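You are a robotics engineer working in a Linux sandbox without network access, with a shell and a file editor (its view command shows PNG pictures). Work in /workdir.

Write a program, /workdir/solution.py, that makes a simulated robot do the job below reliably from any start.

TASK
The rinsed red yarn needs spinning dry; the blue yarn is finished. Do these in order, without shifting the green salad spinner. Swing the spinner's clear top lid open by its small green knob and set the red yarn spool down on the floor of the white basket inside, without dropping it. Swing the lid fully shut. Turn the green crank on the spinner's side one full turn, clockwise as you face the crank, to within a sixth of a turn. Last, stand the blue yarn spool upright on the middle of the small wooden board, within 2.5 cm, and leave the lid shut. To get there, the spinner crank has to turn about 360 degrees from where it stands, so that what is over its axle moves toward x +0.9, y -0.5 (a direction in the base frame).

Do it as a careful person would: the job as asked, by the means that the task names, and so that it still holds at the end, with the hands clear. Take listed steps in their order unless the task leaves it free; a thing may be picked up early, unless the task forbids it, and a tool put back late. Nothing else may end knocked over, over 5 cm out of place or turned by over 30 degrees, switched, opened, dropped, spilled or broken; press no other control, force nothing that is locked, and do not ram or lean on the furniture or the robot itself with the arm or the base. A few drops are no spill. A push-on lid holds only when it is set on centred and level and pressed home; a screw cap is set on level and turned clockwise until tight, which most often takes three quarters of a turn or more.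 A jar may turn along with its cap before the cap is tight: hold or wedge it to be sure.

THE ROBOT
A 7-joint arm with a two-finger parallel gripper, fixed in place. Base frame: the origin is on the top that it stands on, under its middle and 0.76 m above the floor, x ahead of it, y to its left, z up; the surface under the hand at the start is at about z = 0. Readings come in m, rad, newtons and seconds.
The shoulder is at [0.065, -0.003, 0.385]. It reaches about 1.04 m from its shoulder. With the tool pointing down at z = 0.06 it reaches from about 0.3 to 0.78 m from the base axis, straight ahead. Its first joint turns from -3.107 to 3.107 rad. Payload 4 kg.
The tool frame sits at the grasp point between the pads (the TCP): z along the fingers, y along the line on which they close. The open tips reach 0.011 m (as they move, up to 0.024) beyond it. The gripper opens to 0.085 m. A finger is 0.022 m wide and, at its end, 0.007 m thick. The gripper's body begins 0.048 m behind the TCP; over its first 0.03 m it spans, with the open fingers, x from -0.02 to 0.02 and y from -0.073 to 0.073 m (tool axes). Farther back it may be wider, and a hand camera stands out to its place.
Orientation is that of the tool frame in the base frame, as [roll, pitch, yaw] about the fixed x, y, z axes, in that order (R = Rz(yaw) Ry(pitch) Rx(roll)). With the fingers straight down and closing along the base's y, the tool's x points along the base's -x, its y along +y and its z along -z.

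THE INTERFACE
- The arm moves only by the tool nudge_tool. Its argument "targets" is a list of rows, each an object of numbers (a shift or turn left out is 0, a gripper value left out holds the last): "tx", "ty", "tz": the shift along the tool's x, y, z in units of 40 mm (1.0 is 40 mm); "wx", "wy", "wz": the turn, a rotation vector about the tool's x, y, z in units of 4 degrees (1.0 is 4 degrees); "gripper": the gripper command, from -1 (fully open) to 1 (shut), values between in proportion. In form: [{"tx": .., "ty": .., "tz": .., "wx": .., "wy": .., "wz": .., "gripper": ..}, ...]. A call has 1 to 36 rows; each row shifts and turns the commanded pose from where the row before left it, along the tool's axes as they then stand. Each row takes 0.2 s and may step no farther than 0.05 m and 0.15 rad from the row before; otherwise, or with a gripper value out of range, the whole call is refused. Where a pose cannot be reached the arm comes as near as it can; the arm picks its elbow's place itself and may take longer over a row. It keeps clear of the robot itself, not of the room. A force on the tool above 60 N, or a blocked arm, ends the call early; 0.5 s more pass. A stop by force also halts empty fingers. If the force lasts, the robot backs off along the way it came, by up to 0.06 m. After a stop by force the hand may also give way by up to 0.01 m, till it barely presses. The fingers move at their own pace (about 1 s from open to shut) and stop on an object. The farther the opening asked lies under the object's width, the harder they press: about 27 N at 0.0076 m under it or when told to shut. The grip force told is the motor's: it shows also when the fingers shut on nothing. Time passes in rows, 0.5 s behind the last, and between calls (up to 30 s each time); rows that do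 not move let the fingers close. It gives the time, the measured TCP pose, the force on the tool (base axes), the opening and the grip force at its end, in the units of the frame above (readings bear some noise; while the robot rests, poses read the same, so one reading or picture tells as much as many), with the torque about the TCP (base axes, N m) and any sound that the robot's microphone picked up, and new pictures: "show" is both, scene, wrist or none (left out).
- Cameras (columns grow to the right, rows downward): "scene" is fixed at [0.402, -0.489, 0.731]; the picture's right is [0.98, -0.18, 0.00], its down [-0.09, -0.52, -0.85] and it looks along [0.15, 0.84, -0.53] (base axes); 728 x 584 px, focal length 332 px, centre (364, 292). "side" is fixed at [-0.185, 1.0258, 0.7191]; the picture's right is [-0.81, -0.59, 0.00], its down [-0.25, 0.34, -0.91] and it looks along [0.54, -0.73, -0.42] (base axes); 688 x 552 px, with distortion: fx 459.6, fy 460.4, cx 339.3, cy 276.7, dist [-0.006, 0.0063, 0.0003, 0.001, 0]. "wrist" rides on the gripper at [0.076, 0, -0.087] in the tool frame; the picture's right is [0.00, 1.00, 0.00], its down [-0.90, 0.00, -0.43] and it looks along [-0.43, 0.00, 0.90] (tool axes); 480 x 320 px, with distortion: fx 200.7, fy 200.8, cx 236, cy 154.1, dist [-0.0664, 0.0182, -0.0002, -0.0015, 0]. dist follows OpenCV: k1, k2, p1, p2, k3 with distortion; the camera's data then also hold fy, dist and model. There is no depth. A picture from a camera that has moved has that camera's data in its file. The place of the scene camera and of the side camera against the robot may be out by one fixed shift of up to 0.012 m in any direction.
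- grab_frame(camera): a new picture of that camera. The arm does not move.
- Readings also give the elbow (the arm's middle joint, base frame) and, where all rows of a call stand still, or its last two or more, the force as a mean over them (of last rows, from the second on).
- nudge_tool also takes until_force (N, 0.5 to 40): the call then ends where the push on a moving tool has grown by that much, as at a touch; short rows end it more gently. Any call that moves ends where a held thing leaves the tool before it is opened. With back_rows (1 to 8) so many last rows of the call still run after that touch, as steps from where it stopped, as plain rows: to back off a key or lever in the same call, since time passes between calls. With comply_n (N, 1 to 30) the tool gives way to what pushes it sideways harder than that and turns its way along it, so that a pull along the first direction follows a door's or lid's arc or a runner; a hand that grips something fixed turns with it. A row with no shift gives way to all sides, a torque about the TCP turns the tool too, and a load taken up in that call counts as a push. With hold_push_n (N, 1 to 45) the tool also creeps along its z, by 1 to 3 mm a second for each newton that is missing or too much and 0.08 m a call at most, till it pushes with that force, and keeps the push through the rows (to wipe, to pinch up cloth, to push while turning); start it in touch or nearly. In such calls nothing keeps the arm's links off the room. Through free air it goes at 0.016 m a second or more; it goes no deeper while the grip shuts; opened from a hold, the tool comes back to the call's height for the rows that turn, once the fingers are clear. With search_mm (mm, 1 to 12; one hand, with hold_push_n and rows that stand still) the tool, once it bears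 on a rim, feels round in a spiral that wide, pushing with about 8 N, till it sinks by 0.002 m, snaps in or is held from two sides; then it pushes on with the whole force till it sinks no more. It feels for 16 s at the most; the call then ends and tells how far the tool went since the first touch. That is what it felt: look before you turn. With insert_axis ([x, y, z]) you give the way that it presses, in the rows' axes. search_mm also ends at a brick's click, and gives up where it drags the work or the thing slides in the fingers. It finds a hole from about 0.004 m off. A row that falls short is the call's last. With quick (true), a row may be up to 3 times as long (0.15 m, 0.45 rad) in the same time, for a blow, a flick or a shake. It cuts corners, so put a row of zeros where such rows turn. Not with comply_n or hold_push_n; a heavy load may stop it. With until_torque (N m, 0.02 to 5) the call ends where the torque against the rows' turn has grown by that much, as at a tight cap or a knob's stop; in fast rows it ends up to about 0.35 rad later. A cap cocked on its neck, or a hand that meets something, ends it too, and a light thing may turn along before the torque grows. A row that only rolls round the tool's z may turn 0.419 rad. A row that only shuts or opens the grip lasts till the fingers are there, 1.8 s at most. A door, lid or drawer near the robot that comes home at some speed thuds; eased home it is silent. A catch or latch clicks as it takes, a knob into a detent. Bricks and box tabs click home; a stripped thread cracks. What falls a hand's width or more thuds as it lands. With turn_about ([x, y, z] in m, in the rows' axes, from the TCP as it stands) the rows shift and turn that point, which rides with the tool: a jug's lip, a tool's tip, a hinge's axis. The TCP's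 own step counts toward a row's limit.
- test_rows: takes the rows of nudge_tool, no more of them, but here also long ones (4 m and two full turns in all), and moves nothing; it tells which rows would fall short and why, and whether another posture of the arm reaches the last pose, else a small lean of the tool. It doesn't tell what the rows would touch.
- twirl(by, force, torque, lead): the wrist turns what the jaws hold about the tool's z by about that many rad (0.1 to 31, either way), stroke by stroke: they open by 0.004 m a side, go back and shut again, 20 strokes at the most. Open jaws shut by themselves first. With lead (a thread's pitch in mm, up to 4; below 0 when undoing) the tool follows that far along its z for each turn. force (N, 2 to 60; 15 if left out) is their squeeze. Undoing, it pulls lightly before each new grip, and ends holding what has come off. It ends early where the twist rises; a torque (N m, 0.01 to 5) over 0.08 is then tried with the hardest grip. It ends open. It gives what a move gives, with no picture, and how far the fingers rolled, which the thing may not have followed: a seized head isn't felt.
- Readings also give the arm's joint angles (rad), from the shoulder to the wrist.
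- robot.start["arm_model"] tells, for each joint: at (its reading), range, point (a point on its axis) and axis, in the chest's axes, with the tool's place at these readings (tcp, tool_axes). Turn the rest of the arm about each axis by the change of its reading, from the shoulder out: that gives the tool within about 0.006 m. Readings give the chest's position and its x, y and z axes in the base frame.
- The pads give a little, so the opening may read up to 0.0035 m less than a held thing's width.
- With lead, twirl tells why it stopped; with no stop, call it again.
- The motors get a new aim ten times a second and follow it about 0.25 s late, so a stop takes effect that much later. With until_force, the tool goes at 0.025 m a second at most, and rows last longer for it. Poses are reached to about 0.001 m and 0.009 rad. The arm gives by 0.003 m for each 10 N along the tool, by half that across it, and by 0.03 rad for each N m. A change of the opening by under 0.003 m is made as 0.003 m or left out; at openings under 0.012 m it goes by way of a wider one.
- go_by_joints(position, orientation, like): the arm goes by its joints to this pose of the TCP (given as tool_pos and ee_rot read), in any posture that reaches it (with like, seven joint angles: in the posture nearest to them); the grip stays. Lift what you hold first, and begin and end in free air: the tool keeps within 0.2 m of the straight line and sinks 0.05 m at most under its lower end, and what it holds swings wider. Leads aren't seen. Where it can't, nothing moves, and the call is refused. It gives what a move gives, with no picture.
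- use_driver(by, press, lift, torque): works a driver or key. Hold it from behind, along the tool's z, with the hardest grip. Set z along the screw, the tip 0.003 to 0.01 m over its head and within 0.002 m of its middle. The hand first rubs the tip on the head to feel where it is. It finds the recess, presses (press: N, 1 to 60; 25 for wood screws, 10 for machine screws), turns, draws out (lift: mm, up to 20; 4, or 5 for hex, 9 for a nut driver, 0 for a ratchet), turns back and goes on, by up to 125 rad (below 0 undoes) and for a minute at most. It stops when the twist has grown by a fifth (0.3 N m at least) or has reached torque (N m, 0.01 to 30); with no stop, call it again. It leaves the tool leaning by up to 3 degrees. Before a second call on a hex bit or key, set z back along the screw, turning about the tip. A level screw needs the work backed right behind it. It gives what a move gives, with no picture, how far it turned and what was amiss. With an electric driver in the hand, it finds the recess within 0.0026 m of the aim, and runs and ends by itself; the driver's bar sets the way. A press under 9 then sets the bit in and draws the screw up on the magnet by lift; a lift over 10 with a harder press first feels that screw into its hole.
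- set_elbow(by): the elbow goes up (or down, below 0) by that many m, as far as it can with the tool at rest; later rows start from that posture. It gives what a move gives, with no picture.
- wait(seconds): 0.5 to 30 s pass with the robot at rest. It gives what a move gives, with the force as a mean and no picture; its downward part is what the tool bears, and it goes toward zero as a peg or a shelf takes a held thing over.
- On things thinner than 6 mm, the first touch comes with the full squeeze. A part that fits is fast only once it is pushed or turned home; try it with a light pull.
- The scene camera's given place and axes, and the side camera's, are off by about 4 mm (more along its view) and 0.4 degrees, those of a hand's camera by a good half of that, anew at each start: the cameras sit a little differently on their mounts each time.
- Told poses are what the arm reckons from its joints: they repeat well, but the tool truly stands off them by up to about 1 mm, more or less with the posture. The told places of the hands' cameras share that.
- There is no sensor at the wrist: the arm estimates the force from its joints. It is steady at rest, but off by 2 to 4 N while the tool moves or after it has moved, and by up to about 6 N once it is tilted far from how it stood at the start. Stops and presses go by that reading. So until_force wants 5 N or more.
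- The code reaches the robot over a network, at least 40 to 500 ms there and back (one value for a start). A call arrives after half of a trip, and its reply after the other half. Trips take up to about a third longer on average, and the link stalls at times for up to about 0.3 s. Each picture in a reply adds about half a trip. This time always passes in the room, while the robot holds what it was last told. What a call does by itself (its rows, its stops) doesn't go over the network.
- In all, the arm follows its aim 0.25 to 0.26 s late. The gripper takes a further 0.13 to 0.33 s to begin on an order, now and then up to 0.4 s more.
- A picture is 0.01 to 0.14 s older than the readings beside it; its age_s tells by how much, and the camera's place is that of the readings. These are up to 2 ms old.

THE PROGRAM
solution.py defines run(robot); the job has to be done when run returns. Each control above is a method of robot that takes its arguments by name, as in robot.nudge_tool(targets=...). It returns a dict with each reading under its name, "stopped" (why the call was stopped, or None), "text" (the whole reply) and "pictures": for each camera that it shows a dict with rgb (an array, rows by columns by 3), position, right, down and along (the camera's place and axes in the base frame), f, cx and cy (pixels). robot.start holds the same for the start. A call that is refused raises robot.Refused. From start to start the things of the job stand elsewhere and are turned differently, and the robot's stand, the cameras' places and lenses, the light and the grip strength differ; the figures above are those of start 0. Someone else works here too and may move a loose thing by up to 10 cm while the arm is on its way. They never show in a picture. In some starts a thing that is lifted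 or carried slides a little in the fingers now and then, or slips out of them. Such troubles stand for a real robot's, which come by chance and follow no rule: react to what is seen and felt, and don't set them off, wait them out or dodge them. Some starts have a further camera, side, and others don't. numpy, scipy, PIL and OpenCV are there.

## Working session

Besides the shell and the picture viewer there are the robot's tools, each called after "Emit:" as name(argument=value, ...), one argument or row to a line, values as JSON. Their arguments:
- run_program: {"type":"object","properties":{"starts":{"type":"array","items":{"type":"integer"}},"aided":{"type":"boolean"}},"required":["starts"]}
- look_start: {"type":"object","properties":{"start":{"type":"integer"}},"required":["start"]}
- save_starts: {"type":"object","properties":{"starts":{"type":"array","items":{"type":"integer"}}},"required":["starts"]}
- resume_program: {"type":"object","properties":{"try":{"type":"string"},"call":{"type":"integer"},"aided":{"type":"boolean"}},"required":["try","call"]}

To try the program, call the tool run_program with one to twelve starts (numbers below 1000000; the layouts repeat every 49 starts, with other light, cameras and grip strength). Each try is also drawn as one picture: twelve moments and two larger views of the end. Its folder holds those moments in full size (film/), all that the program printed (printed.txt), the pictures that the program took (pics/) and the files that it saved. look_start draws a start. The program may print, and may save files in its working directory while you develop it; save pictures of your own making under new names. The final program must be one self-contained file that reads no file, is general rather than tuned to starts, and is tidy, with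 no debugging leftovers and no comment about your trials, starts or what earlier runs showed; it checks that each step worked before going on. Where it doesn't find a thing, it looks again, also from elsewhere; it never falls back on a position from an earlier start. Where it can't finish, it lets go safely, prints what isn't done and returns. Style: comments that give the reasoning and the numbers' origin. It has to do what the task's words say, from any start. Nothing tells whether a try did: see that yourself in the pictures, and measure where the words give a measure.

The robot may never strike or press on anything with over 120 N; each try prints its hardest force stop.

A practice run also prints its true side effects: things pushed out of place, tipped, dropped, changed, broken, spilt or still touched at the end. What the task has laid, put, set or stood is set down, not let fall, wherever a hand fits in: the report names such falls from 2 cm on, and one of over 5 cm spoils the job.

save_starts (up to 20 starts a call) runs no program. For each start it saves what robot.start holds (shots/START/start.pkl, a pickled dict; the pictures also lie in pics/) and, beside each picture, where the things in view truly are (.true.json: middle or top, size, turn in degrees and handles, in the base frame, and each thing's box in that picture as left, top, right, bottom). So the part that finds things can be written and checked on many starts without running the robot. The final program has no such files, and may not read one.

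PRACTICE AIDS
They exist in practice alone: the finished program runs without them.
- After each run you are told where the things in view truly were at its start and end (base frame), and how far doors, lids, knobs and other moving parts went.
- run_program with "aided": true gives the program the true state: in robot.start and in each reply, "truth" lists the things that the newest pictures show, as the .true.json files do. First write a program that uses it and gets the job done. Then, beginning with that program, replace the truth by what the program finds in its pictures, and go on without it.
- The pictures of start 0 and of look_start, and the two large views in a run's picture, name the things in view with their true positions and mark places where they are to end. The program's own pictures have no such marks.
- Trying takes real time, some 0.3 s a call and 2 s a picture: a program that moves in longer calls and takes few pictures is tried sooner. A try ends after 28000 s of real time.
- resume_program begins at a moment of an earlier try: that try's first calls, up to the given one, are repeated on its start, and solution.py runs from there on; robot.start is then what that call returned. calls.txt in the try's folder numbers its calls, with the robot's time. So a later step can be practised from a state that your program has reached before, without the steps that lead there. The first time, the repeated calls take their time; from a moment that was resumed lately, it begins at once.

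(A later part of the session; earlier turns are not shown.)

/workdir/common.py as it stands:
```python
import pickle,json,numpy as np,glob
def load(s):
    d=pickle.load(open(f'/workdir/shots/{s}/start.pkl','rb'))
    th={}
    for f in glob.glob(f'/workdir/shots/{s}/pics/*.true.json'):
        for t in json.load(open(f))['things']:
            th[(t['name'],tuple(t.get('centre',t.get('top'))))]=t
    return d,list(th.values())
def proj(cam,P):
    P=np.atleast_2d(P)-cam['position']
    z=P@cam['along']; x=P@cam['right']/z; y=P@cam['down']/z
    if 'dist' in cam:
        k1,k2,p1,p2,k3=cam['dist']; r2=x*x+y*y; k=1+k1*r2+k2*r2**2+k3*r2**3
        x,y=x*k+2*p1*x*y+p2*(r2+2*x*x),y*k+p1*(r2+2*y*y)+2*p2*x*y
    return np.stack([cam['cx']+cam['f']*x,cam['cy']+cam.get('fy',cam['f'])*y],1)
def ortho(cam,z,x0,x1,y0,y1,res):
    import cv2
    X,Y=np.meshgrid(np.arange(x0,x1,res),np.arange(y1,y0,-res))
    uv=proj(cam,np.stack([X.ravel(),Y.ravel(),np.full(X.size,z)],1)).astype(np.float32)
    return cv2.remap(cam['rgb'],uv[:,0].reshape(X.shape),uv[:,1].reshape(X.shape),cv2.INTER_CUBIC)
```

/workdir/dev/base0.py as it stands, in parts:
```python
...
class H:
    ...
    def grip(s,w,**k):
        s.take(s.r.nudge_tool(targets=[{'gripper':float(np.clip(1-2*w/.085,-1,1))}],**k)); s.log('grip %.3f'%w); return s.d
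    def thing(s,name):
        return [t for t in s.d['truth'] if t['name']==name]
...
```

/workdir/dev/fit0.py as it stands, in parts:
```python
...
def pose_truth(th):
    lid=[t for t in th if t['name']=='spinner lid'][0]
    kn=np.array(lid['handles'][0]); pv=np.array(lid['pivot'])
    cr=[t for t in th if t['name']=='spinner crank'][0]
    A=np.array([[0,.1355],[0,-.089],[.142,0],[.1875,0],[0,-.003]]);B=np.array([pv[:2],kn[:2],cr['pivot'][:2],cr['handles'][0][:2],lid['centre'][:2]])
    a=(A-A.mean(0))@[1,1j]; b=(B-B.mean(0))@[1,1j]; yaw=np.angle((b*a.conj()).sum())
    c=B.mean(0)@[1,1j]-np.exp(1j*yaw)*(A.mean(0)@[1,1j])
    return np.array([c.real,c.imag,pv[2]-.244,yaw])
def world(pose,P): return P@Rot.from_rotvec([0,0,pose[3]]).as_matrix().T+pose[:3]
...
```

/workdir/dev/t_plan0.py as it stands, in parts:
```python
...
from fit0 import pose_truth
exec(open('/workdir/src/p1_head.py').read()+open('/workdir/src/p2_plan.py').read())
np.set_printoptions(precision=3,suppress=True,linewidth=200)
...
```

View /workdir/pics/a.png

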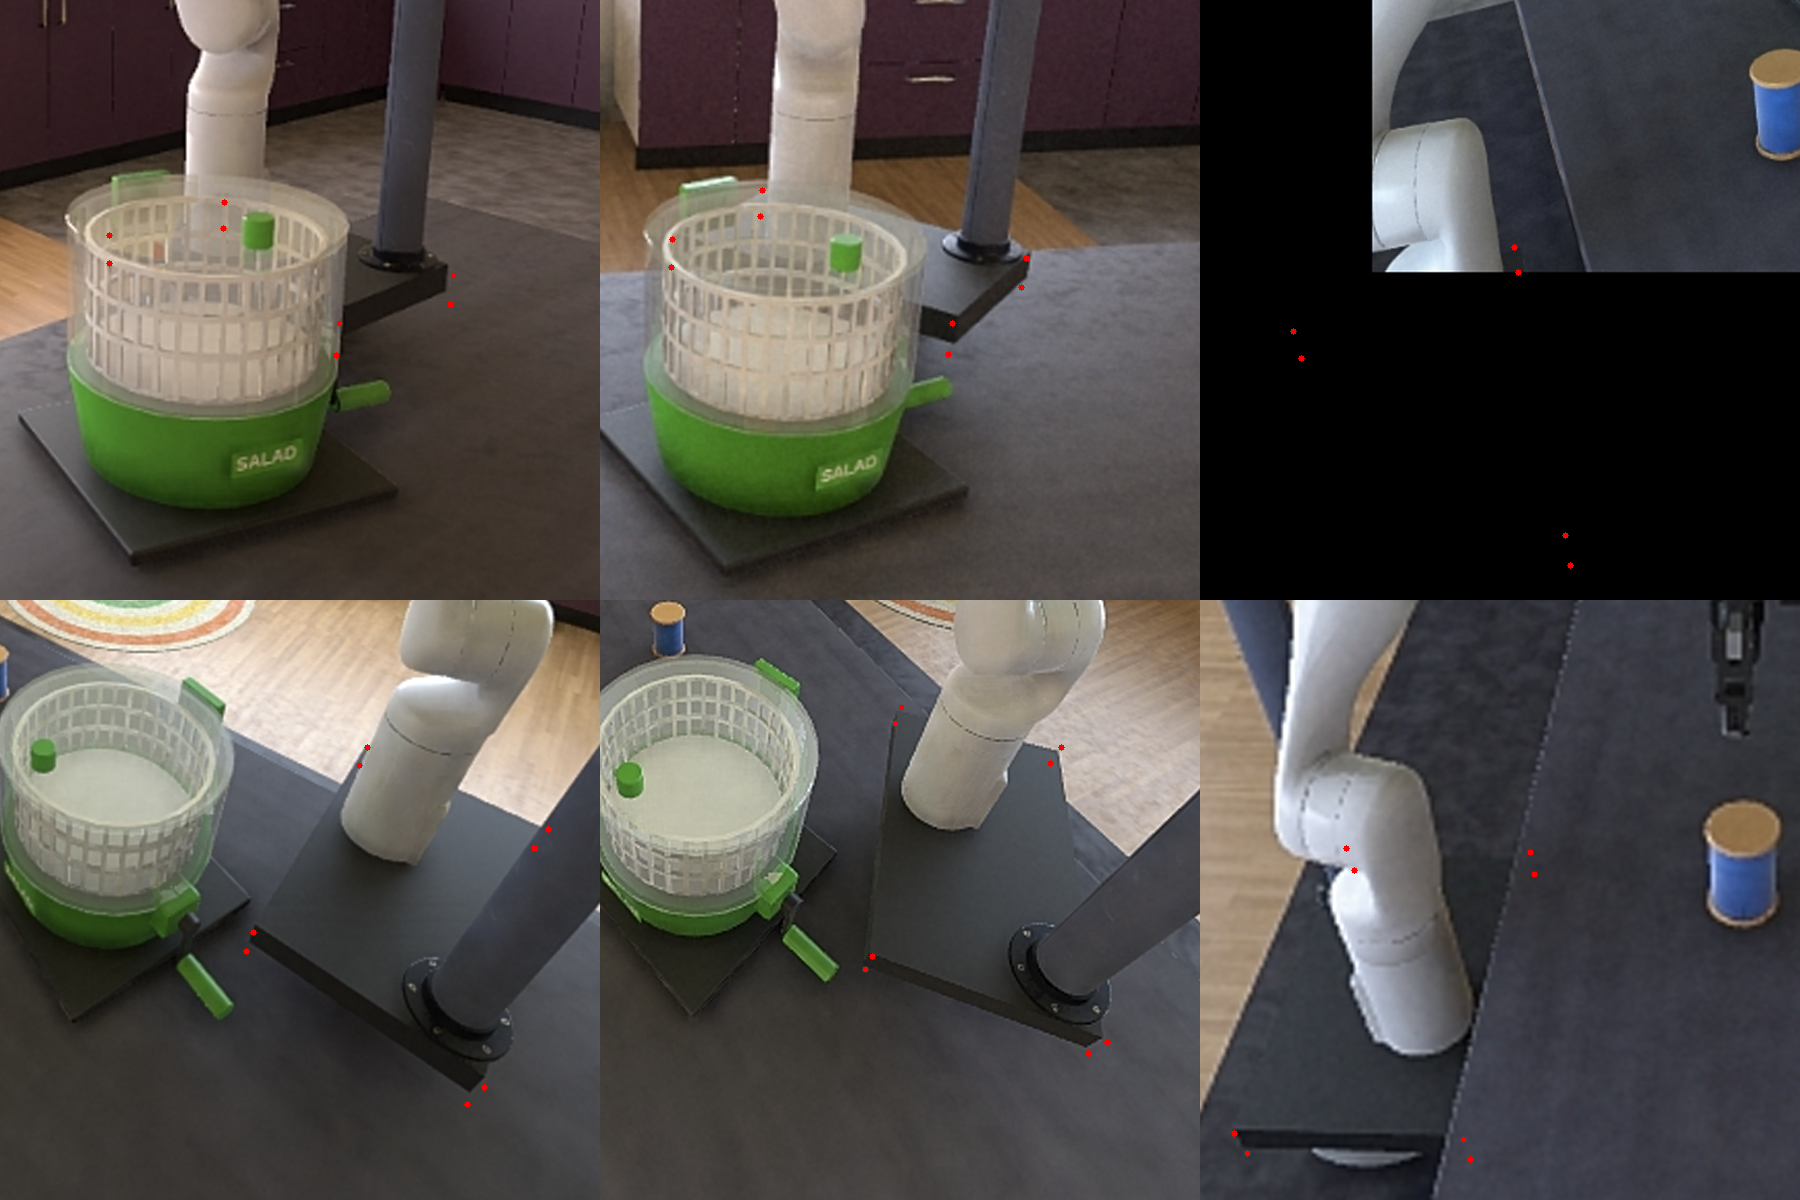

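```bash
cd /workdir && python - <<'EOF'
from common import *
for s in range(36):
    d,th=load(s); print(s,d['tool_pos'],d['ee_rot'],d['joint angles'],d['chest position'],d['pictures']['scene']['position'],d['pictures']['scene']['f'],d['pictures']['wrist']['f'],d['pictures']['wrist']['rgb'].shape)
EOF
cat runs/005_start2/calls.txt | head -20
```

```text
0 [0.2588, 0.2732, 0.6142] [-3.141, 0.0, 3.141] [1.009, 0.112, 0.086, 1.066, -0.01, 1.965, 2.215] [-0.0001, -0.0, 0.385] [ 0.402 -0.489  0.731] 332.1 200.7 (320, 480, 3)
1 [0.2283, 0.298, 0.608] [-3.14, 0.0, 3.14] [1.107, 0.117, 0.066, 1.08, -0.007, 1.946, 2.096] [-0.0001, -0.0, 0.3847] [ 0.4045 -0.4885  0.5734] 282.7 200.7 (320, 480, 3)
2 [0.1391, 0.3494, 0.5814] [3.141, 0.0, 3.142] [1.257, 0.138, -0.11, 1.145, 0.016, 1.857, 1.78] [0.0002, -0.0001, 0.3849] [0.2224 0.6404 0.7293] 286.3 200.7 (320, 480, 3)
3 [0.3344, 0.1726, 0.5812] [-3.141, 0.0, -3.142] [0.485, 0.054, -0.079, 1.241, 0.005, 1.847, 2.578] [0.0001, 0.0001, 0.3848] [0.2225 0.6403 0.7293] 274.6 200.7 (320, 480, 3)
4 [0.3715, -0.0582, 0.5811] [-3.141, 0.0, 3.141] [0.257, 0.024, 0.466, 1.274, -0.012, 1.847, -2.936] [0.0001, -0.0002, 0.3848] [ 0.061  -0.6436  0.7344] 324.5 200.7 (320, 480, 3)
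5 [0.3667, -0.0852, 0.5811] [-3.142, 0.002, 3.14] [0.208, 0.026, 0.508, 1.272, -0.012, 1.845, -2.847] [-0.0001, -0.0001, 0.3848] [ 0.0543 -0.6395  0.7313] 294.3 200.7 (320, 480, 3)
6 [0.3683, 0.0477, 0.4894] [3.141, 0.002, -3.138] [-1.833, -0.539, -1.19, 1.574, -0.508, 1.758, -2.545] [-0.0, -0.0001, 0.3848] [ 0.3997 -0.6407  1.0286] 292.8 200.7 (320, 480, 3)
7 [0.3644, -0.0929, 0.5807] [-3.141, -0.002, 3.142] [0.106, 0.03, 0.428, 1.271, -0.012, 1.847, -2.822] [-0.0001, -0.0001, 0.3849] [ 0.3981 -0.6386  0.7316] 294.4 200.7 (320, 480, 3)
8 [0.3652, -0.0707, 0.4894] [3.14, 0.0, -3.142] [-0.248, -0.002, -0.016, 1.593, 0.0, 1.55, -2.908] [0.0, -0.0001, 0.3849] [0.0592 0.4959 1.0295] 361.4 200.7 (320, 480, 3)
9 [0.3648, -0.2795, 0.5813] [-3.142, 0.0, -3.142] [-0.586, 0.278, 0.253, 0.97, -0.072, 1.901, -2.335] [-0.0, 0.0001, 0.385] [ 0.2263 -0.64    0.7321] 358.8 200.7 (320, 480, 3)
10 [0.3327, -0.1752, 0.5812] [-3.14, 0.0, -3.14] [-0.14, 0.042, 0.469, 1.257, -0.019, 1.847, -2.538] [-0.0, -0.0002, 0.3848] [ 0.2266 -0.6419  0.73  ] 283.3 200.7 (320, 480, 3)
11 [0.3228, 0.3276, 0.5807] [-3.141, 0.0, -3.141] [0.929, 0.295, 0.063, 0.942, -0.019, 1.906, 2.267] [0.0002, 0.0001, 0.3846] [ 0.3983 -0.638   0.5729] 276.6 200.7 (320, 480, 3)
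12 [0.4037, 0.2199, 0.5811] [3.141, 0.0, 3.141] [0.422, 0.276, -0.229, 0.977, 0.065, 1.895, 2.52] [-0.0001, -0.0002, 0.3848] [ 0.2257 -0.6389  0.5737] 282.7 200.7 (320, 480, 3)
13 [0.2403, 0.2892, 0.6213] [3.142, 0.0, 3.142] [1.084, 0.126, 0.096, 1.023, -0.014, 1.993, 2.147] [0.0001, -0.0002, 0.3848] [0.0595 0.491  0.576 ] 244.0 200.7 (320, 480, 3)
14 [0.1498, 0.345, 0.5811] [-3.141, 0.0, 3.141] [1.304, 0.131, -0.009, 1.154, 0.002, 1.857, 1.829] [-0.0001, -0.0, 0.3848] [0.0581 0.6415 0.732 ] 282.2 200.7 (320, 480, 3)
15 [0.1639, 0.3389, 0.5817] [3.14, 0.0, 3.142] [1.335, 0.122, 0.08, 1.162, -0.01, 1.855, 1.883] [-0.0001, -0.0, 0.3847] [0.2217 0.641  0.7285] 244.0 200.7 (320, 480, 3)
16 [0.3003, 0.2267, 0.5812] [-3.142, 0.0, -3.141] [0.813, 0.065, 0.068, 1.229, -0.005, 1.848, 2.395] [0.0001, -0.0001, 0.3848] [ 0.0534 -0.4878  0.7343] 260.5 200.7 (320, 480, 3)
17 [0.346, -0.147, 0.5809] [-3.14, -0.002, -3.136] [-0.038, 0.035, 0.468, 1.264, -0.014, 1.845, -2.635] [0.0001, 0.0001, 0.3848] [ 0.0559 -0.6408  0.7306] 342.8 200.7 (320, 480, 3)
18 [0.2939, 0.2349, 0.5818] [3.14, 0.002, -3.14] [0.833, 0.066, 0.054, 1.225, -0.003, 1.847, 2.365] [-0.0, -0.0001, 0.3849] [0.4015 0.6399 0.7296] 278.3 200.7 (320, 480, 3)
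19 [0.3709, 0.0586, 0.5815] [-3.141, 0.0, 3.14] [-0.937, 0.246, -1.496, 1.236, 0.258, 1.878, 2.663] [-0.0002, 0.0, 0.3848] [0.4033 0.6417 0.7282] 244.0 200.7 (320, 480, 3)
20 [0.3498, 0.138, 0.5807] [3.141, -0.001, -3.141] [0.492, 0.044, 0.056, 1.253, -0.003, 1.847, 2.705] [-0.0001, 0.0001, 0.385] [0.401  0.6388 0.7311] 340.1 200.7 (320, 480, 3)
21 [0.2638, 0.268, 0.609] [-3.141, 0.0, -3.141] [0.979, 0.103, 0.077, 1.093, -0.009, 1.946, 2.234] [-0.0, -0.0001, 0.3848] [ 0.4071 -0.6402  0.5727] 281.0 200.7 (320, 480, 3)
22 [0.2766, 0.2544, 0.5812] [-3.142, 0.0, 3.142] [0.925, 0.075, 0.072, 1.218, -0.005, 1.85, 2.286] [-0.0001, 0.0001, 0.3849] [0.401  0.6403 0.7291] 244.0 200.7 (320, 480, 3)
23 [0.372, 0.0585, 0.5807] [3.14, 0.0, 3.141] [2.068, -0.36, 1.326, 1.292, 0.368, 1.916, 2.515] [-0.0003, 0.0002, 0.3848] [0.2234 0.4907 0.7293] 272.8 200.7 (320, 480, 3)
24 [0.3572, 0.1167, 0.5807] [3.14, 0.0, 3.14] [0.143, 0.047, -0.243, 1.25, 0.01, 1.845, 2.756] [0.0002, -0.0, 0.3847] [ 0.227  -0.4915  0.7306] 321.2 200.7 (320, 480, 3)
25 [0.1467, 0.3469, 0.5811] [-3.142, 0.002, -3.138] [1.288, 0.134, -0.044, 1.152, 0.007, 1.855, 1.817] [0.0001, 0.0001, 0.3848] [ 0.4049 -0.4883  0.5741] 308.5 200.7 (320, 480, 3)
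26 [0.3666, 0.0847, 0.5809] [3.142, 0.0, -3.142] [2.147, -0.342, 1.349, 1.288, 0.356, 1.911, 2.454] [-0.0, 0.0001, 0.3848] [ 0.4065 -0.6401  0.5721] 263.2 200.7 (320, 480, 3)
27 [0.3869, 0.2488, 0.5812] [3.14, 0.002, 3.141] [0.637, 0.271, -0.016, 0.976, 0.003, 1.894, 2.491] [0.0001, 0.0, 0.3849] [0.404  0.6387 0.5722] 244.0 200.7 (320, 480, 3)
28 [0.2775, 0.2545, 0.5814] [3.14, 0.002, -3.141] [0.888, 0.075, 0.031, 1.216, -0.002, 1.847, 2.283] [-0.0, 0.0, 0.3848] [0.2255 0.6422 0.7288] 258.6 200.7 (320, 480, 3)
29 [0.1106, 0.3598, 0.5808] [-3.142, 0.0, 3.141] [1.189, 0.162, -0.311, 1.126, 0.052, 1.861, 1.662] [-0.0, -0.0, 0.3848] [ 0.3935 -0.4895  0.5734] 327.6 200.7 (320, 480, 3)
30 [0.2862, 0.3593, 0.5814] [-3.141, 0.0, -3.141] [1.049, 0.309, 0.073, 0.922, -0.024, 1.913, 2.154] [0.0001, -0.0001, 0.3848] [0.0546 0.6406 0.7299] 244.0 200.7 (320, 480, 3)
31 [0.3299, 0.1807, 0.6093] [3.14, 0.0, 3.14] [0.344, 0.087, -0.279, 1.114, 0.024, 1.944, 2.525] [-0.0001, -0.0, 0.3849] [ 0.223  -0.4884  0.7325] 368.1 200.7 (320, 480, 3)
32 [0.377, 0.0047, 0.5811] [-3.142, 0.001, -3.141] [1.922, -0.391, 1.29, 1.292, 0.403, 1.934, 2.639] [-0.0001, -0.0001, 0.3848] [0.0572 0.6418 0.7304] 305.6 200.7 (320, 480, 3)
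33 [0.4065, 0.215, 0.5811] [3.14, 0.0, -3.14] [0.384, 0.278, -0.265, 0.977, 0.075, 1.895, 2.527] [-0.0002, 0.0, 0.3849] [0.4001 0.6397 0.7297] 302.5 200.7 (320, 480, 3)
34 [0.2931, -0.2358, 0.5809] [3.141, 0.0, 3.141] [-0.394, 0.063, 0.447, 1.236, -0.028, 1.848, -2.309] [0.0001, 0.0001, 0.3849] [0.402  0.6393 0.7306] 338.1 200.7 (320, 480, 3)
35 [0.3386, 0.1633, 0.5806] [3.14, -0.002, -3.141] [0.604, 0.047, 0.086, 1.25, -0.007, 1.847, 2.623] [-0.0, 0.0001, 0.3849] [ 0.0594 -0.6423  0.7328] 283.8 200.7 (320, 480, 3)
1 2.6 s nudge_tool
2 5.4 s nudge_tool
3 7.2 s nudge_tool
4 9.5 s nudge_tool
5 11.8 s nudge_tool
6 14.3 s nudge_tool
7 15.6 s nudge_tool
8 18.1 s nudge_tool
9 20.2 s nudge_tool
10 22.6 s nudge_tool
11 23.9 s nudge_tool
12 26.6 s nudge_tool
13 28.9 s nudge_tool
14 31.6 s nudge_tool
15 33.2 s nudge_tool
16 35.6 s nudge_tool
17 37.9 s nudge_tool
18 40.4 s nudge_tool
19 41.8 s nudge_tool
20 44.1 s nudge_tool
```

```bash
cd /workdir && mkdir -p old && cp src/*.py old/ && cat > src/p1_head.py <<'EOF'
"""Salad spinner job: open the lid, load the red spool, shut, crank once, shelve the blue spool.

The things are found by fitting their known shapes to outlines in the pictures.  The spinner
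slides under a push of 2 to 4 N, which is less than the arm can feel, so every motion is planned
against a model of the arm and of the table, and each step is checked before the next begins.
Lengths are in m, angles in rad, and poses are 4 x 4 matrices (or arrays of them).
"""
import itertools

import cv2
import numpy as np
from scipy.ndimage import map_coordinates
from scipy.optimize import least_squares
from scipy.sparse.csgraph import dijkstra
from scipy.spatial.transform import Rotation

X, Y, Z = np.eye(3)
DEG = np.pi / 180

# The spinner in its own frame: origin on the table under its axis, x towards the crank, y towards
# the hinge.  All sizes of things are those of their outlines in the pictures.
WALL_RADIUS, RIM_HEIGHT, LID_TOP = 0.128, 0.243, 0.250
BASKET_RADIUS, BASKET_FLOOR = 0.098, 0.119
HINGE = np.array([0.0, 0.1355, 0.244])
KNOB_END, KNOB_RADIUS, KNOB_LENGTH = np.array([0.0, -0.0895, 0.274]), 0.013, 0.024
AXLE = np.array([0.0, 0.0, 0.094])
HANDLE_END, HANDLE_RADIUS, HANDLE_LENGTH = np.array([0.217, 0.0, 0.029]), 0.011, 0.062
SPOOL_RADIUS, SPOOL_HALF, YARN_RADIUS, FLANGE = 0.030, 0.045, 0.027, 0.006
BOARD_HALF, BOARD_TOP = (0.090, 0.055), 0.012
FULL_OPENING = 0.085


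class Unfinished(Exception):
    """A step cannot be done; the message says why."""


# ----------------------------------------------------------------------------------- geometry

def norm(v):
    return np.sqrt(np.einsum("...i,...i", v, v))


def shift(vector):
    pose = np.zeros(np.shape(vector)[:-1] + (4, 4)) + np.eye(4)
    pose[..., :3, 3] = vector
    return pose


def slide(axis, length):
    return shift(np.multiply.outer(length, axis))


def turn(axis, angle):
    cross = np.zeros((4, 4))
    cross[:3, :3] = np.cross(np.eye(3), axis)
    angle = np.asarray(angle, float)[..., None, None]
    return np.eye(4) + np.sin(angle) * cross + (1 - np.cos(angle)) * (cross @ cross)


def twist(six):
    """The pose given by a shift and a rotation vector."""
    pose = shift(six[..., :3])
    pose[..., :3, :3] = Rotation.from_rotvec(six[..., 3:]).as_matrix()
    return pose


def between(first, second):
    """The shift and rotation vector that lead from one pose to another, in the first's axes."""
    step = np.linalg.inv(first) @ second
    return np.concatenate([origin(step), Rotation.from_matrix(step[..., :3, :3]).as_rotvec()], -1)


def line(first, second, count):
    return first @ twist(np.linspace(0, 1, count)[:, None] * between(first, second))


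def origin(pose):
    return pose[..., :3, 3]


def place(pose, points):
    return points @ np.swapaxes(pose[..., :3, :3], -1, -2) + origin(pose)[..., None, :]


def local(pose, points):
    return (points - origin(pose)[..., None, :]) @ pose[..., :3, :3]


def swing(pivot, angle):
    """Lid and crank both turn about the spinner's -x: the lid opens, the crank goes clockwise."""
    return shift(pivot) @ turn(-X, angle) @ shift(-pivot)


def knob_pose(angle):
    """Knob and handle have their origin at their free end, and z out along their axis."""
    return swing(HINGE, angle) @ shift(KNOB_END)


def handle_pose(angle):
    return swing(AXLE, angle) @ shift(HANDLE_END) @ turn(Y, 90 * DEG)


def ring(radius, z, count=24):
    angle = np.linspace(0, 2 * np.pi, count, endpoint=False)
    return np.stack([radius * np.cos(angle), radius * np.sin(angle), np.full(count, z)], 1)


def cylinder(radius, bottom, top):
    return np.vstack([ring(radius, bottom), ring(radius, top)])


def box(xs, ys, zs):
    return np.array(list(itertools.product(xs, ys, zs)), float)


def outside(*excess):
    """Signed distance from a box or cylinder, given how far a point exceeds each of its bounds."""
    deepest = np.maximum.reduce(excess)
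    return np.where(deepest < 0, deepest, np.sqrt(sum(np.maximum(e, 0) ** 2 for e in excess)))


def past(value, low, high):
    return abs(value - (low + high) / 2) - (high - low) / 2


def from_box(p, *spans):
    return outside(*(past(p[..., i], *span) for i, span in enumerate(spans)))


def from_cylinder(p, radius, bottom, top):
    return outside(norm(p[..., :2]) - radius, past(p[..., 2], bottom, top))


def search(cost, low, high, seeds=None):
    """The parameters within bounds with the least cost, and that cost, by refined sampling."""
    random = np.random.default_rng(0)
    low, high = np.array(low, float), np.array(high, float)
    samples = random.uniform(low, high, (3000, len(low))) if seeds is None else seeds
    best, costs = np.empty((0, len(low))), np.empty(0)
    for spread, keep in ((0.1, 60), (0.06, 40), (0.04, 20), (0.02, 10), (0.01, 5), (0, 1)):
        best, costs = np.vstack([best, samples]), np.r_[costs, cost(*samples.T[..., None])]
        order = costs.argsort()[:keep]
        best, costs = best[order], costs[order]
        samples = np.clip(random.normal(random.choice(best, 300), spread * (high - low)), low, high)
    return best[0], costs[0]


# Fingers straight down, closing along y, camera towards -x.
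DOWN = turn(Y, np.pi)

EOF
cat > src/p2_plan.py <<'EOF'

# ------------------------------------------------------------------- model of the arm and table

def finger_tip(opening):
    """How far the tips reach past the TCP: they swing on links 0.0575 long as they close."""
    return 0.011 + np.sqrt(0.0575 ** 2 - (0.037 - (FULL_OPENING - opening) / 2) ** 2) - 0.044


def hand_spheres(opening):
    """Spheres (x, y, z, radius) in the tool frame that cover the hand, as the pictures show it."""
    face, tip = opening / 2, finger_tip(opening)
    inner, outer = np.array([face + 0.007, tip - 0.044]), np.array([face + 0.026, tip - 0.051])
    root, knuckle = np.array([0.013, -0.078]), np.array([0.060, -0.080])
    links = (inner, outer, (inner + root) / 2, (outer + knuckle) / 2, knuckle)
    finger = np.array([(x, face + 0.0065, tip - back, 0.0065) for back in (0.006, 0.018, 0.031)
                       for x in (-0.005, 0.005)]
                      + [(x, y, z, 0.009) for y, z in links for x in (-0.011, 0.011)])
    body = ([(0, y, -0.068, 0.020) for y in (-0.01, 0.01)]                      # palm
            + [(0, y, -0.090, 0.021) for y in (-0.025, 0.025)]
            + [(x, 0, -0.115, 0.015) for x in (-0.025, 0.025)]
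            + [(0, 0, z, 0.043) for z in (-0.14, -0.175, -0.21, -0.25)]         # wrist
            + [(0, 0, -0.31, 0.058)]
            + [(-0.046, 0, z, 0.019) for z in (-0.096, -0.118)]                 # box on the back
            + [(0.085, 0, -0.104, 0.025), (0.052, 0, -0.122, 0.012)]            # camera, stalk
            + [(0.070, y, -0.163, 0.023) for y in (-0.028, 0, 0.028)])          # sensor housing
    return np.vstack([finger, finger * [1, -1, 1, 1], body])


class Arm:
    """The arm with its elbow on top (joint 3 at zero), which is where its controller keeps it."""

    # Joints 1, 2, 4, 5, 6, 7.  The limits lie inside the real ones, to allow for the elbow's
    # sway and to keep off the stretched elbow and the straight wrist, where joints race.
    LOW = np.array([-2.6, -1.0, 0.22, -2.8, 0.15, -2.92])
    HIGH = np.array([2.6, 2.1, 2.50, 2.8, 2.01, 2.92])

    def __init__(self, start):
        model = start["arm_model"]
        point = np.array(model["point"])
        self.shoulder = np.array([*point[0, :2], point[1, 2]]) + start["chest position"]
        self.upper, self.fore = norm(point[3] - point[1]), norm(point[5] - point[3])
        self.hand = norm(model["tcp"] - point[5])

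    def joints(self, pose):
        """Joint angles for tool poses; out of reach, the elbow's goes on below zero."""
        wrist = origin(pose) - self.hand * pose[..., :3, 2] - self.shoulder
        q1 = np.arctan2(wrist[..., 1], wrist[..., 0])
        bend = (norm(wrist) ** 2 - self.upper ** 2 - self.fore ** 2) / (2 * self.upper * self.fore)
        q4 = np.arccos(np.clip(bend, -1, 1))
        q2 = (np.arctan2(norm(wrist[..., :2]), wrist[..., 2])
              - np.arctan2(self.fore * np.sin(q4), self.upper + self.fore * np.cos(q4)))
        rest = turn(Y, -q2 - q4) @ turn(Z, -q1) @ pose
        q5 = -np.arctan2(rest[..., 1, 2], rest[..., 0, 2])
        q6 = np.arccos(np.clip(rest[..., 2, 2], -1, 1))
        q7 = np.arctan2(rest[..., 2, 1], rest[..., 2, 0])
        return np.stack([q1, q2, q4 - np.maximum(bend - 1, 0), q5, q6, q7], -1)

    def links(self, q):
        """Poses of the elbow, the wrist and the tool for joint angles."""
        q1, q2, q4, q5, q6, q7 = np.moveaxis(q, -1, 0)
        elbow = shift(self.shoulder) @ turn(Z, q1) @ turn(Y, q2) @ slide(Z, self.upper)
        wrist = elbow @ turn(Y, q4) @ slide(Z, self.fore)
        tool = wrist @ turn(Z, -q5) @ turn(Y, q6) @ turn(Z, np.pi - q7) @ slide(Z, self.hand)
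        return elbow, wrist, tool


BLOCKED = 100.0


def tightness(room):
    """Sums what it costs to have this much room: under 1 each while there is any, else BLOCKED."""
    return np.where(room > 0, np.exp(-abs(room)), BLOCKED * (1 - room)).sum(-1)


class World:
    """What is known to stand on the table, and what it costs the arm to come near it."""

    def __init__(self, arm):
        self.arm = arm
        self.things = {}            # poses of "spinner", "red spool", "blue spool" and "board"
        self.lid = self.crank = 0.0

    @property
    def spinner(self):
        return self.things["spinner"]

    @property
    def table(self):
        return origin(self.spinner)[2]

    def distances(self, points, lid, crank):
        """Signed distances of points (N x M x 3) from each thing and each part of the spinner."""
        found = {}
        for name, pose in self.things.items():
            p = local(pose, points)
            if name == "board":
                found[name] = from_box(p, *((-h, h) for h in BOARD_HALF), (0, BOARD_TOP))
            elif name != "spinner":
                found[name] = from_cylinder(p, SPOOL_RADIUS, -SPOOL_HALF, SPOOL_HALF)
            else:
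                on_lid, on_handle = local(swing(HINGE, lid), p), local(handle_pose(crank), p)
                found.update(
                    table=p[..., 2],
                    bowl=np.maximum(from_cylinder(p, WALL_RADIUS, 0, RIM_HEIGHT),
                                    -from_cylinder(p, BASKET_RADIUS, BASKET_FLOOR, 1)),
                    mat=from_box(p, (-0.135, 0.135), (-0.135, 0.135), (0, 0.012)),
                    hinge=from_box(p, (-0.03, 0.03), (0.12, 0.141), (0.2, LID_TOP)),
                    gear=from_box(p, (0.11, 0.141), (-0.025, 0.025), (0.072, 0.114)),
                    lid=from_cylinder(on_lid, WALL_RADIUS, RIM_HEIGHT, LID_TOP),
                    knob=from_cylinder(on_lid - KNOB_END, KNOB_RADIUS, -KNOB_LENGTH, 0),
                    crank=from_box(on_handle, (-0.077, 0.01), (-0.012, 0.012), (-0.077, -0.063)),
                    handle=from_cylinder(on_handle, HANDLE_RADIUS, -HANDLE_LENGTH, 0))
        return found

    def gaps(self, q, lid, crank, opening=FULL_OPENING, held=None, skip=None):
        """The room between the arm, with the spool held at its pose in the hand, and each thing."""
        elbow, wrist, tool = self.arm.links(q)
        hand = hand_spheres(opening)
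        if held is not None:
            rims = np.vstack([ring(SPOOL_RADIUS - 0.006, z, 8) for z in (-0.039, 0, 0.039)])
            hand = np.vstack([hand, np.column_stack([place(held, rims), np.full(24, 0.007)])])
        links = [place(wrist, np.outer([0.2, 0.4, 0.6, 0.8, 1], -self.arm.fore * Z)),
                 place(elbow, np.outer([0.2, 0.4, 0.6], -self.arm.upper * Z))]
        points = np.concatenate([place(tool, hand[:, :3]), *links], 1)
        # The links are 0.045 in radius; the rest is for the sway of the elbow.
        radii = np.r_[hand[:, 3], [0.055, 0.06, 0.065, 0.07, 0.075, 0.07, 0.06, 0.055]]
        found = self.distances(points, lid, crank)
        found.pop(skip, None)
        # The robot's own plate, mast and column, placed from the shoulder as the pictures show.
        p = points - self.arm.shoulder
        found.update(plate=from_box(p, (-0.15, 0.06), (-0.135, 0.215), (-0.307, -0.285)),
                     mast=from_cylinder(p[:, :-3] - [-0.11, 0.165, 0], 0.04, -0.3, 0.8),
                     column=from_cylinder(p[:, :len(hand)], 0.07, -0.4, 0.07))
        return np.stack([(d - radii[:d.shape[1]]).min(1) for d in found.values()], 1)

    def cost(self, q, berth=0.007, lid=None, crank=None, **state):
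        """Cost of postures (ways x steps x 6); it rises within berth of things and near limits."""
        # A wrist near the first joint's axis would whirl the whole arm round.
        radius = abs(self.arm.upper * np.sin(q[..., 1])
                     + self.arm.fore * np.sin(q[..., 1] + q[..., 2]))
        slack = np.minimum(q - self.arm.LOW, self.arm.HIGH - q)
        cost = tightness(slack / 0.1) + tightness((radius[..., None] - 0.09) / 0.02)
        # Only ways within the limits are worth the test for collisions; the others rank behind.
        good = np.broadcast_to((cost < BLOCKED).all(-1, keepdims=True), cost.shape)
        lid = np.broadcast_to(self.lid if lid is None else lid, cost.shape)[good]
        crank = np.broadcast_to(self.crank if crank is None else crank, cost.shape)[good]
        cost[good] += tightness(self.gaps(q[good], lid, crank, **state) / berth)
        return np.where(good, cost, cost + 5 * BLOCKED)

    def way_cost(self, poses, **state):
        """Cost of ways (ways x steps x 4 x 4); one on which a joint has to flip is blocked."""
        q = self.arm.joints(poses)
        cost = self.cost(q, **state)
        flips = (abs(np.diff(q, axis=-2)) > 1.0).any((-1, -2))
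        return (cost.max(-1) + cost.mean(-1)) / 2 + BLOCKED * (flips | (cost.max(-1) > BLOCKED))

    def route(self, start, goal, **state):
        """Tool poses that lead from one pose to another, giving things a wide berth.

        The way runs straight in joint space between random postures.  Only the legs that lie on
        the shortest way so far are tested, until that way consists of tested legs alone.
        """
        random = np.random.default_rng(0)
        ends = self.arm.joints(np.array([start, goal]))
        lever = np.array([0.7, 0.7, 0.5, 0.25, 0.35, 0.12])        # m that the hand goes per rad
        # The arm may have come to rest in touch with something, and has to be let out of that.
        limit = BLOCKED + self.cost(ends[:1, None], 0.03, **state).max()

        def leg(first, second):
            return np.linspace(first, second, 2 + int(norm((second - first) * lever) / 0.015))

        for count in (80, 400):
            along = np.clip(random.uniform(-0.5, 1.5, (count, 1)), 0, 1)
            nodes = random.normal(ends[0] + along * (ends[1] - ends[0]),
                                  random.uniform(0.02, 0.25, (count, 1)) / lever.clip(0.4))
            cost = self.cost(nodes[:, None], 0.03, **state)[:, 0]
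            nodes = np.vstack([ends, nodes[cost.argsort()[:count // 2]]])
            lengths = norm((nodes[:, None] - nodes) * lever) + 0.03
            tested = set()
            for _ in range(count):
                total, before = dijkstra(lengths, indices=1, return_predecessors=True)
                if np.isinf(total[0]):
                    break
                path = [0]
                while path[-1] != 1:
                    path.append(before[path[-1]])
                legs = list(zip(path, path[1:]))
                if tested.issuperset(legs):
                    q = np.vstack([leg(nodes[i], nodes[j])[1:] for i, j in legs])
                    return self.arm.links(q)[2]
                for i, j in set(legs) - tested:
                    cost = self.cost(leg(nodes[i], nodes[j])[:, None], 0.03, **state)
                    lengths[i, j] *= 1 + 3 * cost.mean() if cost.max() < limit else np.inf
                    lengths[j, i] = lengths[i, j]
                    tested.update([(i, j), (j, i)])
        raise Unfinished("there is no free way for the arm")
EOF
```

```text
(no output)
```

```bash
cd /workdir && cat > src/p3_ways.py <<'EOF'


# ------------------------------------------------------------------------------ ways of the hand

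# The lid falls back from under 82 degrees and has its stop at 95.
LID_OPEN, LID_STAYS = 92 * DEG, 84 * DEG
# Openings with which the fingers pass over knob and handle: 12 and 7 mm to spare on each side.
KNOB_PASS, HANDLE_PASS = 0.050, 0.036


def grasp(roll, tilt, height, depth):
    """The tool on a cylinder along z: rolled about it and tilted about the closing line.

    The point at height on the cylinder's axis lies between the pads, depth past the TCP.
    """
    return slide(Z, height) @ turn(Z, roll) @ DOWN @ turn(Y, tilt) @ slide(Z, -depth)


def backing(pose, length, count=4):
    """Poses from this one straight back along the fingers."""
    return pose @ slide(Z, np.linspace(0, -length, count))


def rising(pose, length, count=4):
    return slide(Z, np.linspace(0, length, count)) @ pose


def travel_cost(world, start, poses):
    return 0.1 * norm(world.arm.joints(poses) - world.arm.joints(start))


def best(cost, low, high, what):
    choice, total = search(cost, low, high)
    if total >= BLOCKED:
        raise Unfinished(f"the arm has no room to {what}")
    return choice


def stroke_cost(world, stroke, angles, hinge, part, width, passing, back):
    """Cost of reaching a part, swinging it through the angles, and withdrawing from it."""
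    ends = [world.way_cost(backing(stroke[:, i, None], back), opening=passing, skip=part,
                           **{hinge: angles[:, i, None]}) for i in (0, -1)]
    return world.way_cost(stroke, opening=width, skip=part, **{hinge: angles}) + sum(ends) / 2


def plan_lid(world, start, opening_it):
    """Poses of the tool in the spinner's frame that swing the lid by its knob.

    Few arms' postures follow the lid through a quarter turn, so the knob may pivot between the
    pads; that loads the spinner and is kept small.
    """
    def stroke(roll, first, last, height, goal, count):
        share = np.linspace(0, 1, count)
        angles = world.lid + (goal - world.lid) * share
        # With the knob 0.013 past the TCP, the corners of the pads stay off the lid at any tilt.
        return knob_pose(angles) @ grasp(roll, first + (last - first) * share, height, 0.013), angles

    def cost(roll, first, last, height, goal):
        poses, angles = stroke(roll, first, last, height, goal, 8)
        poses = world.spinner @ poses
        liking = (0.6 * abs(last - first) + 0.15 * (first ** 2 + last ** 2)
                  + ((height + 0.006) / 0.004) ** 2 + opening_it * ((LID_OPEN - goal) / 0.06) ** 2)
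        return (stroke_cost(world, poses, angles, "lid", "knob", 2 * KNOB_RADIUS, KNOB_PASS, 0.06)
                + liking[:, 0] + travel_cost(world, start, poses[:, 0]))

    goals = (LID_STAYS + 2 * DEG, LID_OPEN) if opening_it else (0, 0)
    choice = best(cost, (-np.pi, -1.8, -1.8, -0.006, goals[0]), (np.pi, 1.8, 1.8, 0, goals[1]),
                  "swing the lid")
    return stroke(*choice, 36)[0], choice[-1]


def plan_crank(world, start, left):
    """Poses of the tool in the spinner's frame for one stroke of the crank, and its angle.

    The handle does not spin on its pin, so the hand turns with it, and then takes a new grip.
    """
    def stroke(roll, tilt, height, sweep, count):
        angles = world.crank + sweep * np.linspace(0, 1, count)
        return handle_pose(angles) @ grasp(roll, tilt, height, 0.012), angles

    def cost(roll, tilt, height, sweep):
        poses, angles = stroke(roll, tilt, height, sweep, 5)
        poses = world.spinner @ poses
        liking = 2 * (longest - sweep) + 0.3 * ((height + 0.02) / 0.015) ** 2
        return (stroke_cost(world, poses, angles, "crank", "handle", 2 * HANDLE_RADIUS,
                            HANDLE_PASS, 0.05)
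                + liking[:, 0] + travel_cost(world, start, poses[:, 0]))

    # Over 60 degrees, an error in the axle's place would pull the spinner by more than that error.
    longest = min(left, 60 * DEG)
    choice = best(cost, (-np.pi, -2.4, -0.03, min(left, 8 * DEG)), (np.pi, 2.4, 0, longest),
                  "turn the crank")
    return stroke(*choice, 3 + int(choice[-1] / (4 * DEG)))[0], choice[-1]


class Stand:
    """Where a spool is to stand: a point, the leeway about it, and how high the way in starts."""

    def __init__(self, point, leeway, lift):
        self.point, self.leeway, self.lift = point, leeway, lift

    def pose(self, held, roll, dx, dy):
        middle = self.point + SPOOL_HALF * Z + self.leeway * np.stack([dx, dy, 0 * dx], -1)
        return shift(middle) @ turn(Z, roll) @ np.linalg.inv(held)


def put_cost(world, name, stand, held, roll, dx, dy):
    pose = stand.pose(held, roll, dx, dy)
    down = world.way_cost(rising(slide(Z, 0.015) @ pose, stand.lift - 0.015, 5), skip=name,
                          opening=2 * SPOOL_RADIUS, held=held)
    return down + world.way_cost(backing(pose, 0.1), skip=name) + 0.3 * (dx ** 2 + dy ** 2)[:, 0]


def plan_pick(world, start, name, stand):
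    """The tool's pose on a spool, such that the same hold can set it upright on its stand."""
    def hold(flip, roll, tilt, height):
        # Either end of a spool that lies on its side may become its top.
        spool = world.things[name] @ turn(X, np.pi * (flip > 0)) @ turn(Z, roll)
        return spool, grasp(0, tilt, height, 0.003)

    def cost(flip, roll, tilt, height, *put):
        spool, tool = hold(flip, roll, tilt, height)
        pose = spool @ tool
        liking = 0.8 * tilt ** 2 + ((height - 0.025) / 0.015) ** 2
        return (world.way_cost(backing(pose, 0.1), skip=name)
                + world.way_cost(rising(pose, 0.08, 3), skip=name)
                + put_cost(world, name, stand, np.linalg.inv(tool), *put)
                + liking[:, 0] + travel_cost(world, start, pose[:, 0]))

    lying = abs(world.things[name][2, 2]) < 0.5
    choice = best(cost, (-1, -np.pi, -1.4, 0.01, -np.pi, -1, -1), (lying, np.pi, 1.4, 0.032, np.pi, 1, 1),
                  f"carry the {name}")
    spool, tool = hold(*choice[:4])
    return spool @ tool, np.linalg.inv(tool)


def plan_put(world, start, name, stand, held):
    def cost(*put):
        return (put_cost(world, name, stand, held, *put)
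                + travel_cost(world, start, stand.pose(held, *put)[:, 0]))

    return stand.pose(held, *best(cost, (-np.pi, -1, -1), (np.pi, 1, 1), f"set the {name} down"))


def plan_look(world, start, mount, target, distance, earlier=(), **state):
    """A pose from which the wrist camera sees the target, unlike the earlier poses."""
    # The fingers fill the lower part of the picture, and a held spool its middle too.
    above_centre = (25 if "held" in state else 12) * DEG

    def camera(azimuth, slant, roll, reach):
        return (shift(target) @ turn(Z, azimuth) @ turn(Y, slant) @ turn(Z, roll) @ DOWN
                @ slide(Z, -reach) @ turn(X, -above_centre))

    def cost(azimuth, slant, roll, reach):
        eye = camera(azimuth, slant, roll, reach)
        tool = eye @ np.linalg.inv(mount)
        sight = target + np.linspace(0.1, 1, 12)[:, None] * (origin(eye) - target)
        bowl = world.distances(sight, world.lid, world.crank)["bowl"].min(1)
        liking = ((reach - distance) / 0.08) ** 2 + ((slant - 25 * DEG) / 0.35) ** 2
        for pose in earlier:
            liking += 3 * np.exp(-norm(between(pose, tool[:, 0])[:, None, 3:]) ** 2 / 1.5)
        return (world.cost(world.arm.joints(tool), 0.03, **state)[:, 0] + liking[:, 0]
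                + 3 * np.exp(-np.maximum(bowl, -0.02) / 0.02) + travel_cost(world, start, tool[:, 0]))

    choice = best(cost, (-np.pi, 0, -np.pi, distance - 0.05), (np.pi, 1.0, np.pi, distance + 0.25),
                  "look")
    return camera(*choice) @ np.linalg.inv(mount)
EOF
python - <<'EOF'
import re
s=open('/workdir/src/p2_plan.py').read()
s=s.replace('''        hand = hand_spheres(opening)
        if held is not None:
            rims = np.vstack([ring(SPOOL_RADIUS - 0.006, z, 8) for z in (-0.039, 0, 0.039)])
            hand = np.vstack([hand, np.column_stack([place(held, rims), np.full(24, 0.007)])])
        links = [place(wrist, np.outer([0.2, 0.4, 0.6, 0.8, 1], -self.arm.fore * Z)),
                 place(elbow, np.outer([0.2, 0.4, 0.6], -self.arm.upper * Z))]
        points = np.concatenate([place(tool, hand[:, :3]), *links], 1)
        # The links are 0.045 in radius; the rest is for the sway of the elbow.
        radii = np.r_[hand[:, 3], [0.055, 0.06, 0.065, 0.07, 0.075, 0.07, 0.06, 0.055]]
''','''        hand = hand_spheres(opening)
        # The links are 0.045 in radius; the rest is for the sway of the elbow.
        radii = np.r_[0.055, 0.06, 0.07, 0.075, 0.07, 0.065, 0.06, 0.055, hand[:, 3]]
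        points = [place(elbow, np.outer([0.6, 0.4, 0.2], -self.arm.upper * Z)),
                  place(wrist, np.outer([1, 0.8, 0.6, 0.4, 0.2], -self.arm.fore * Z)),
                  place(tool, hand[:, :3])]
        if held is not None:
            rims = np.vstack([ring(SPOOL_RADIUS - 0.006, z, 8) for z in (-0.039, 0, 0.039)])
            points, radii = points + [place(tool @ held, rims)], np.r_[radii, [0.007] * len(rims)]
        points = np.concatenate(points, 1)
''')
s=s.replace("from_cylinder(p[:, :-3] - [","from_cylinder(p[:, 3:] - [").replace("from_cylinder(p[:, :len(hand)], 0.07","from_cylinder(p[:, 8:], 0.07")
s=s.replace("(d - radii[:d.shape[1]])","(d - radii[-d.shape[1]:])")
s=s.replace("def cost(self, q, berth=0.007, lid=None, crank=None, **state):","def cost(self, q, berth=0.007, lid=None, crank=None, held=None, **state):")
s=s.replace('''        cost[good] += tightness(self.gaps(q[good], lid, crank, **state) / berth)''','''        if held is not None:
            held = np.broadcast_to(held, cost.shape + (4, 4))[good]
        cost[good] += tightness(self.gaps(q[good], lid, crank, held, **state) / berth)''')
s=s.replace("def gaps(self, q, lid, crank, opening=FULL_OPENING, held=None, skip=None):","def gaps(self, q, lid, crank, held, opening=FULL_OPENING, skip=None):")
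open('/workdir/src/p2_plan.py','w').write(s)
EOF
cat > dev/lib.py <<'EOF'
import sys,time,glob; sys.path.insert(0,'/workdir'); sys.path.insert(0,'/workdir/dev')
from common import load,proj
from fit0 import pose_truth
for f in sorted(glob.glob('/workdir/src/p*.py')): exec(compile(open(f).read(),f,'exec'))
np.set_printoptions(precision=3,suppress=True,linewidth=200)
def tool_of(d):
    T=shift(d['tool_pos']); T[:3,:3]=Rotation.from_euler('xyz',d['ee_rot']).as_matrix(); return T
def cam_of(c):
    T=shift(c['position']); T[:3,:3]=np.array([c['right'],c['down'],c['along']]).T; return T
def world_of(s):
    d,th=load(s); w=World(Arm(d)); p=pose_truth(th); w.things['spinner']=shift(p[:3])@turn(Z,p[3])
    sp=[t for t in th if t['name']=='yarn spool']
    def redness(t):
        r=0
        for c in d['pictures'].values():
            u=proj(c,t['centre'])[0].astype(int)
            if 0<=u[0]<c['rgb'].shape[1] and 0<=u[1]<c['rgb'].shape[0]: px=c['rgb'][u[1],u[0]].astype(float); r+=px[0]-px[1]
        return r
    sp.sort(key=redness); w.things['blue spool']=shift(sp[0]['centre']); w.things['red spool']=shift(sp[1]['centre'])
    b=[t for t in th if t['name']=='breakfast board'][0]; w.things['board']=shift(np.r_[b['centre'][:2],w.table])@turn(Z,(b['yaw']+90)*DEG)
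    return d,w
EOF
cat > dev/t_plan1.py <<'EOF'
from lib import *
_search=search; last=[0]
def search(*a,**k):
    r=_search(*a,**k); last[0]=r; return r
import lib; lib.search=search
def dg(v): return np.round(np.array(v)/DEG).astype(int)
for s in map(int,sys.argv[1:]):
    d,w=world_of(s); T=tool_of(d); mount=np.linalg.inv(T)@cam_of(d['pictures']['wrist']); out=[]; t0=time.time()
    def go(P,**k):
        global T
        r=w.route(T,P,**k); T=P; return len(r)
    def attempt(f):
        try: f()
        except Unfinished as e: out.append('!!!! %s %s %.0f'%(e,last[0][0],last[0][1]))
    def looks():
        e=[]
        for i in range(3):
            P=plan_look(w,T,mount,origin(w.spinner)+.2*Z,.35,e); e.append(P); out.append('L%.1f/%d'%(last[0][1],go(P)))
    def lid(op):
        global T
        st,goal=plan_lid(w,T,op); st=w.spinner@st; c=last[0]
        out.append('lid%s %.1f/%d'%(dg(c[0][[0,1,2,4]]),c[1],go(backing(st[0],.06)[-1],opening=KNOB_PASS))); w.lid=goal; T=backing(st[-1],.06)[-1]
    def carry(name,stand):
        global T
        P=plan_look(w,T,mount,origin(w.things[name]),.25); go(P)
        P,held=plan_pick(w,T,name,stand); c=last[0]; n=go(backing(P,.1)[-1]); T=rising(P,.08)[-1]; del w.things[name]
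        P=plan_put(w,T,name,stand,held); n2=go(rising(P,stand.lift)[-1],held=held,opening=.06); T=backing(P,.1)[-1]; w.things[name]=P@held
        out.append('%s tilt %d %.1f/%d/%d'%(name[:3],dg(c[0][2]),c[1],n,n2))
    def crank():
        global T
        o=[]
        try:
          while w.crank<2*np.pi-.05:
            st,sw=plan_crank(w,T,2*np.pi-w.crank); st=w.spinner@st; c=last[0]
            n=go(backing(st[0],.05)[-1],opening=HANDLE_PASS); w.crank+=sw; T=backing(st[-1],.05)[-1]; o.append('%d(%d,%.1f/%d)'%(dg(sw),dg(c[0][1]),c[1],n))
        finally: out.append('\n     crank '+' '.join(o))
    attempt(looks); attempt(lambda:lid(True)); w.lid=max(w.lid,86*DEG)
    attempt(lambda:carry('red spool',Stand(origin(w.spinner)+BASKET_FLOOR*Z,.025,.15)))
    attempt(lambda:lid(False)); w.lid=0.; attempt(crank)
    attempt(lambda:carry('blue spool',Stand(origin(w.things['board'])+BOARD_TOP*Z,0,.08)))
    print(s,'%.0fs'%(time.time()-t0),' '.join(out),flush=True)
EOF
cd dev && (OMP_NUM_THREADS=1 python t_plan1.py 0 1 2 6 & OMP_NUM_THREADS=1 python t_plan1.py 10 23 31 32; wait)
```

```text
10 7s L0.2/26 L0.4/34 L1.0/27 lid[-152   19   48   92] 1.5/42 !!!! there is no free way for the arm [-1.716  0.437  2.324  0.255] 0 lid[-154   47   20    0] 1.4/2 
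     crank 49(96,2.1/89) !!!! there is no free way for the arm [-1.557  1.647 -0.013  0.721] 1 blu tilt -14 0.2/7/37
0 8s L0.3/38 L0.4/40 L1.0/27 lid[180 -68 -79  92] 2.1/70 !!!! there is no free way for the arm [0.442 0.425 0.246 0.255] 0 lid[180 -79 -69   0] 1.9/1 
     crank 60(41,0.3/55) !!!! there is no free way for the arm [-1.97   0.603 -0.019  1.047] 0 !!!! there is no free way for the arm [-1.007  0.433  1.744  0.254] 0
23 7s L0.3/46 L0.5/40 L1.0/19 lid[-74   3   3  92] 1.2/39 !!!! there is no free way for the arm [-2.074  0.464 -1.926  0.263] 1 lid[-76   4   4   0] 1.1/1 
     crank  !!!! there is no free way for the arm [-2.268  1.448 -0.02   0.686] 2 blu tilt 24 0.4/30/44
1 10s L0.3/48 L0.5/35 L1.1/15 lid[-71   9  10  92] 0.9/37 !!!! there is no free way for the arm [ 3.053 -0.01   0.001] 0 lid[-70  11  11   0] 1.0/53 
     crank  !!!! there is no free way for the arm [-2.338  1.218 -0.023  0.893] 2 !!!! there is no free way for the arm [-0.016  0.432 -0.262  0.254] 0
31 9s L0.3/33 L0.5/34 L1.0/15 lid[-97  13  95  89] 5.5/43 !!!! there is no free way for the arm [-1.292  0.016 -0.058] 0 lid[-87  96  14   0] 4.5/52 
     crank  !!!! there is no free way for the arm [-2.762  1.245 -0.019  1.047] 1 !!!! there is no free way for the arm [ 2.852  0.43  -0.062  0.254] 0
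2 11s L0.3/29 L0.4/32 L0.9/20 lid[  2 -52 -57  92] 1.5/38 red tilt 7 0.3/35/53 !!!! there is no free way for the arm [ 0.016 -1.006 -0.999 -0.005  0.   ] 2 
     crank 60(71,0.3/68) 60(68,0.2/21) !!!! there is no free way for the arm [-1.644  1.071 -0.019  1.047] 0 !!!! there is no free way for the arm [-0.188  0.442 -0.055  0.254] 0
32 8s L0.3/36 L0.6/39 L1.0/17 lid[-83   5   5  92] 1.2/34 !!!! there is no free way for the arm [ 2.961  0.455 -1.153  0.272] 1 lid[-83   6   5   0] 1.2/1 
     crank  !!!! there is no free way for the arm [-2.903  0.684 -0.018  1.047] 1 blu tilt -8 0.2/5/34
6 10s L0.4/44 L0.7/32 L2.0/34 !!!! there is no free way for the arm [-3.142  0.976  1.045 -0.006  1.606] 2 !!!! there is no free way for the arm [-2.372  0.532  0.507] 1 !!!! there is no free way for the arm [ 2.917  0.941  0.94  -0.005  0.   ] 1 
     crank  !!!! there is no free way for the arm [-2.305  1.815 -0.009  0.159] 4 blu tilt 36 0.6/13/71
```

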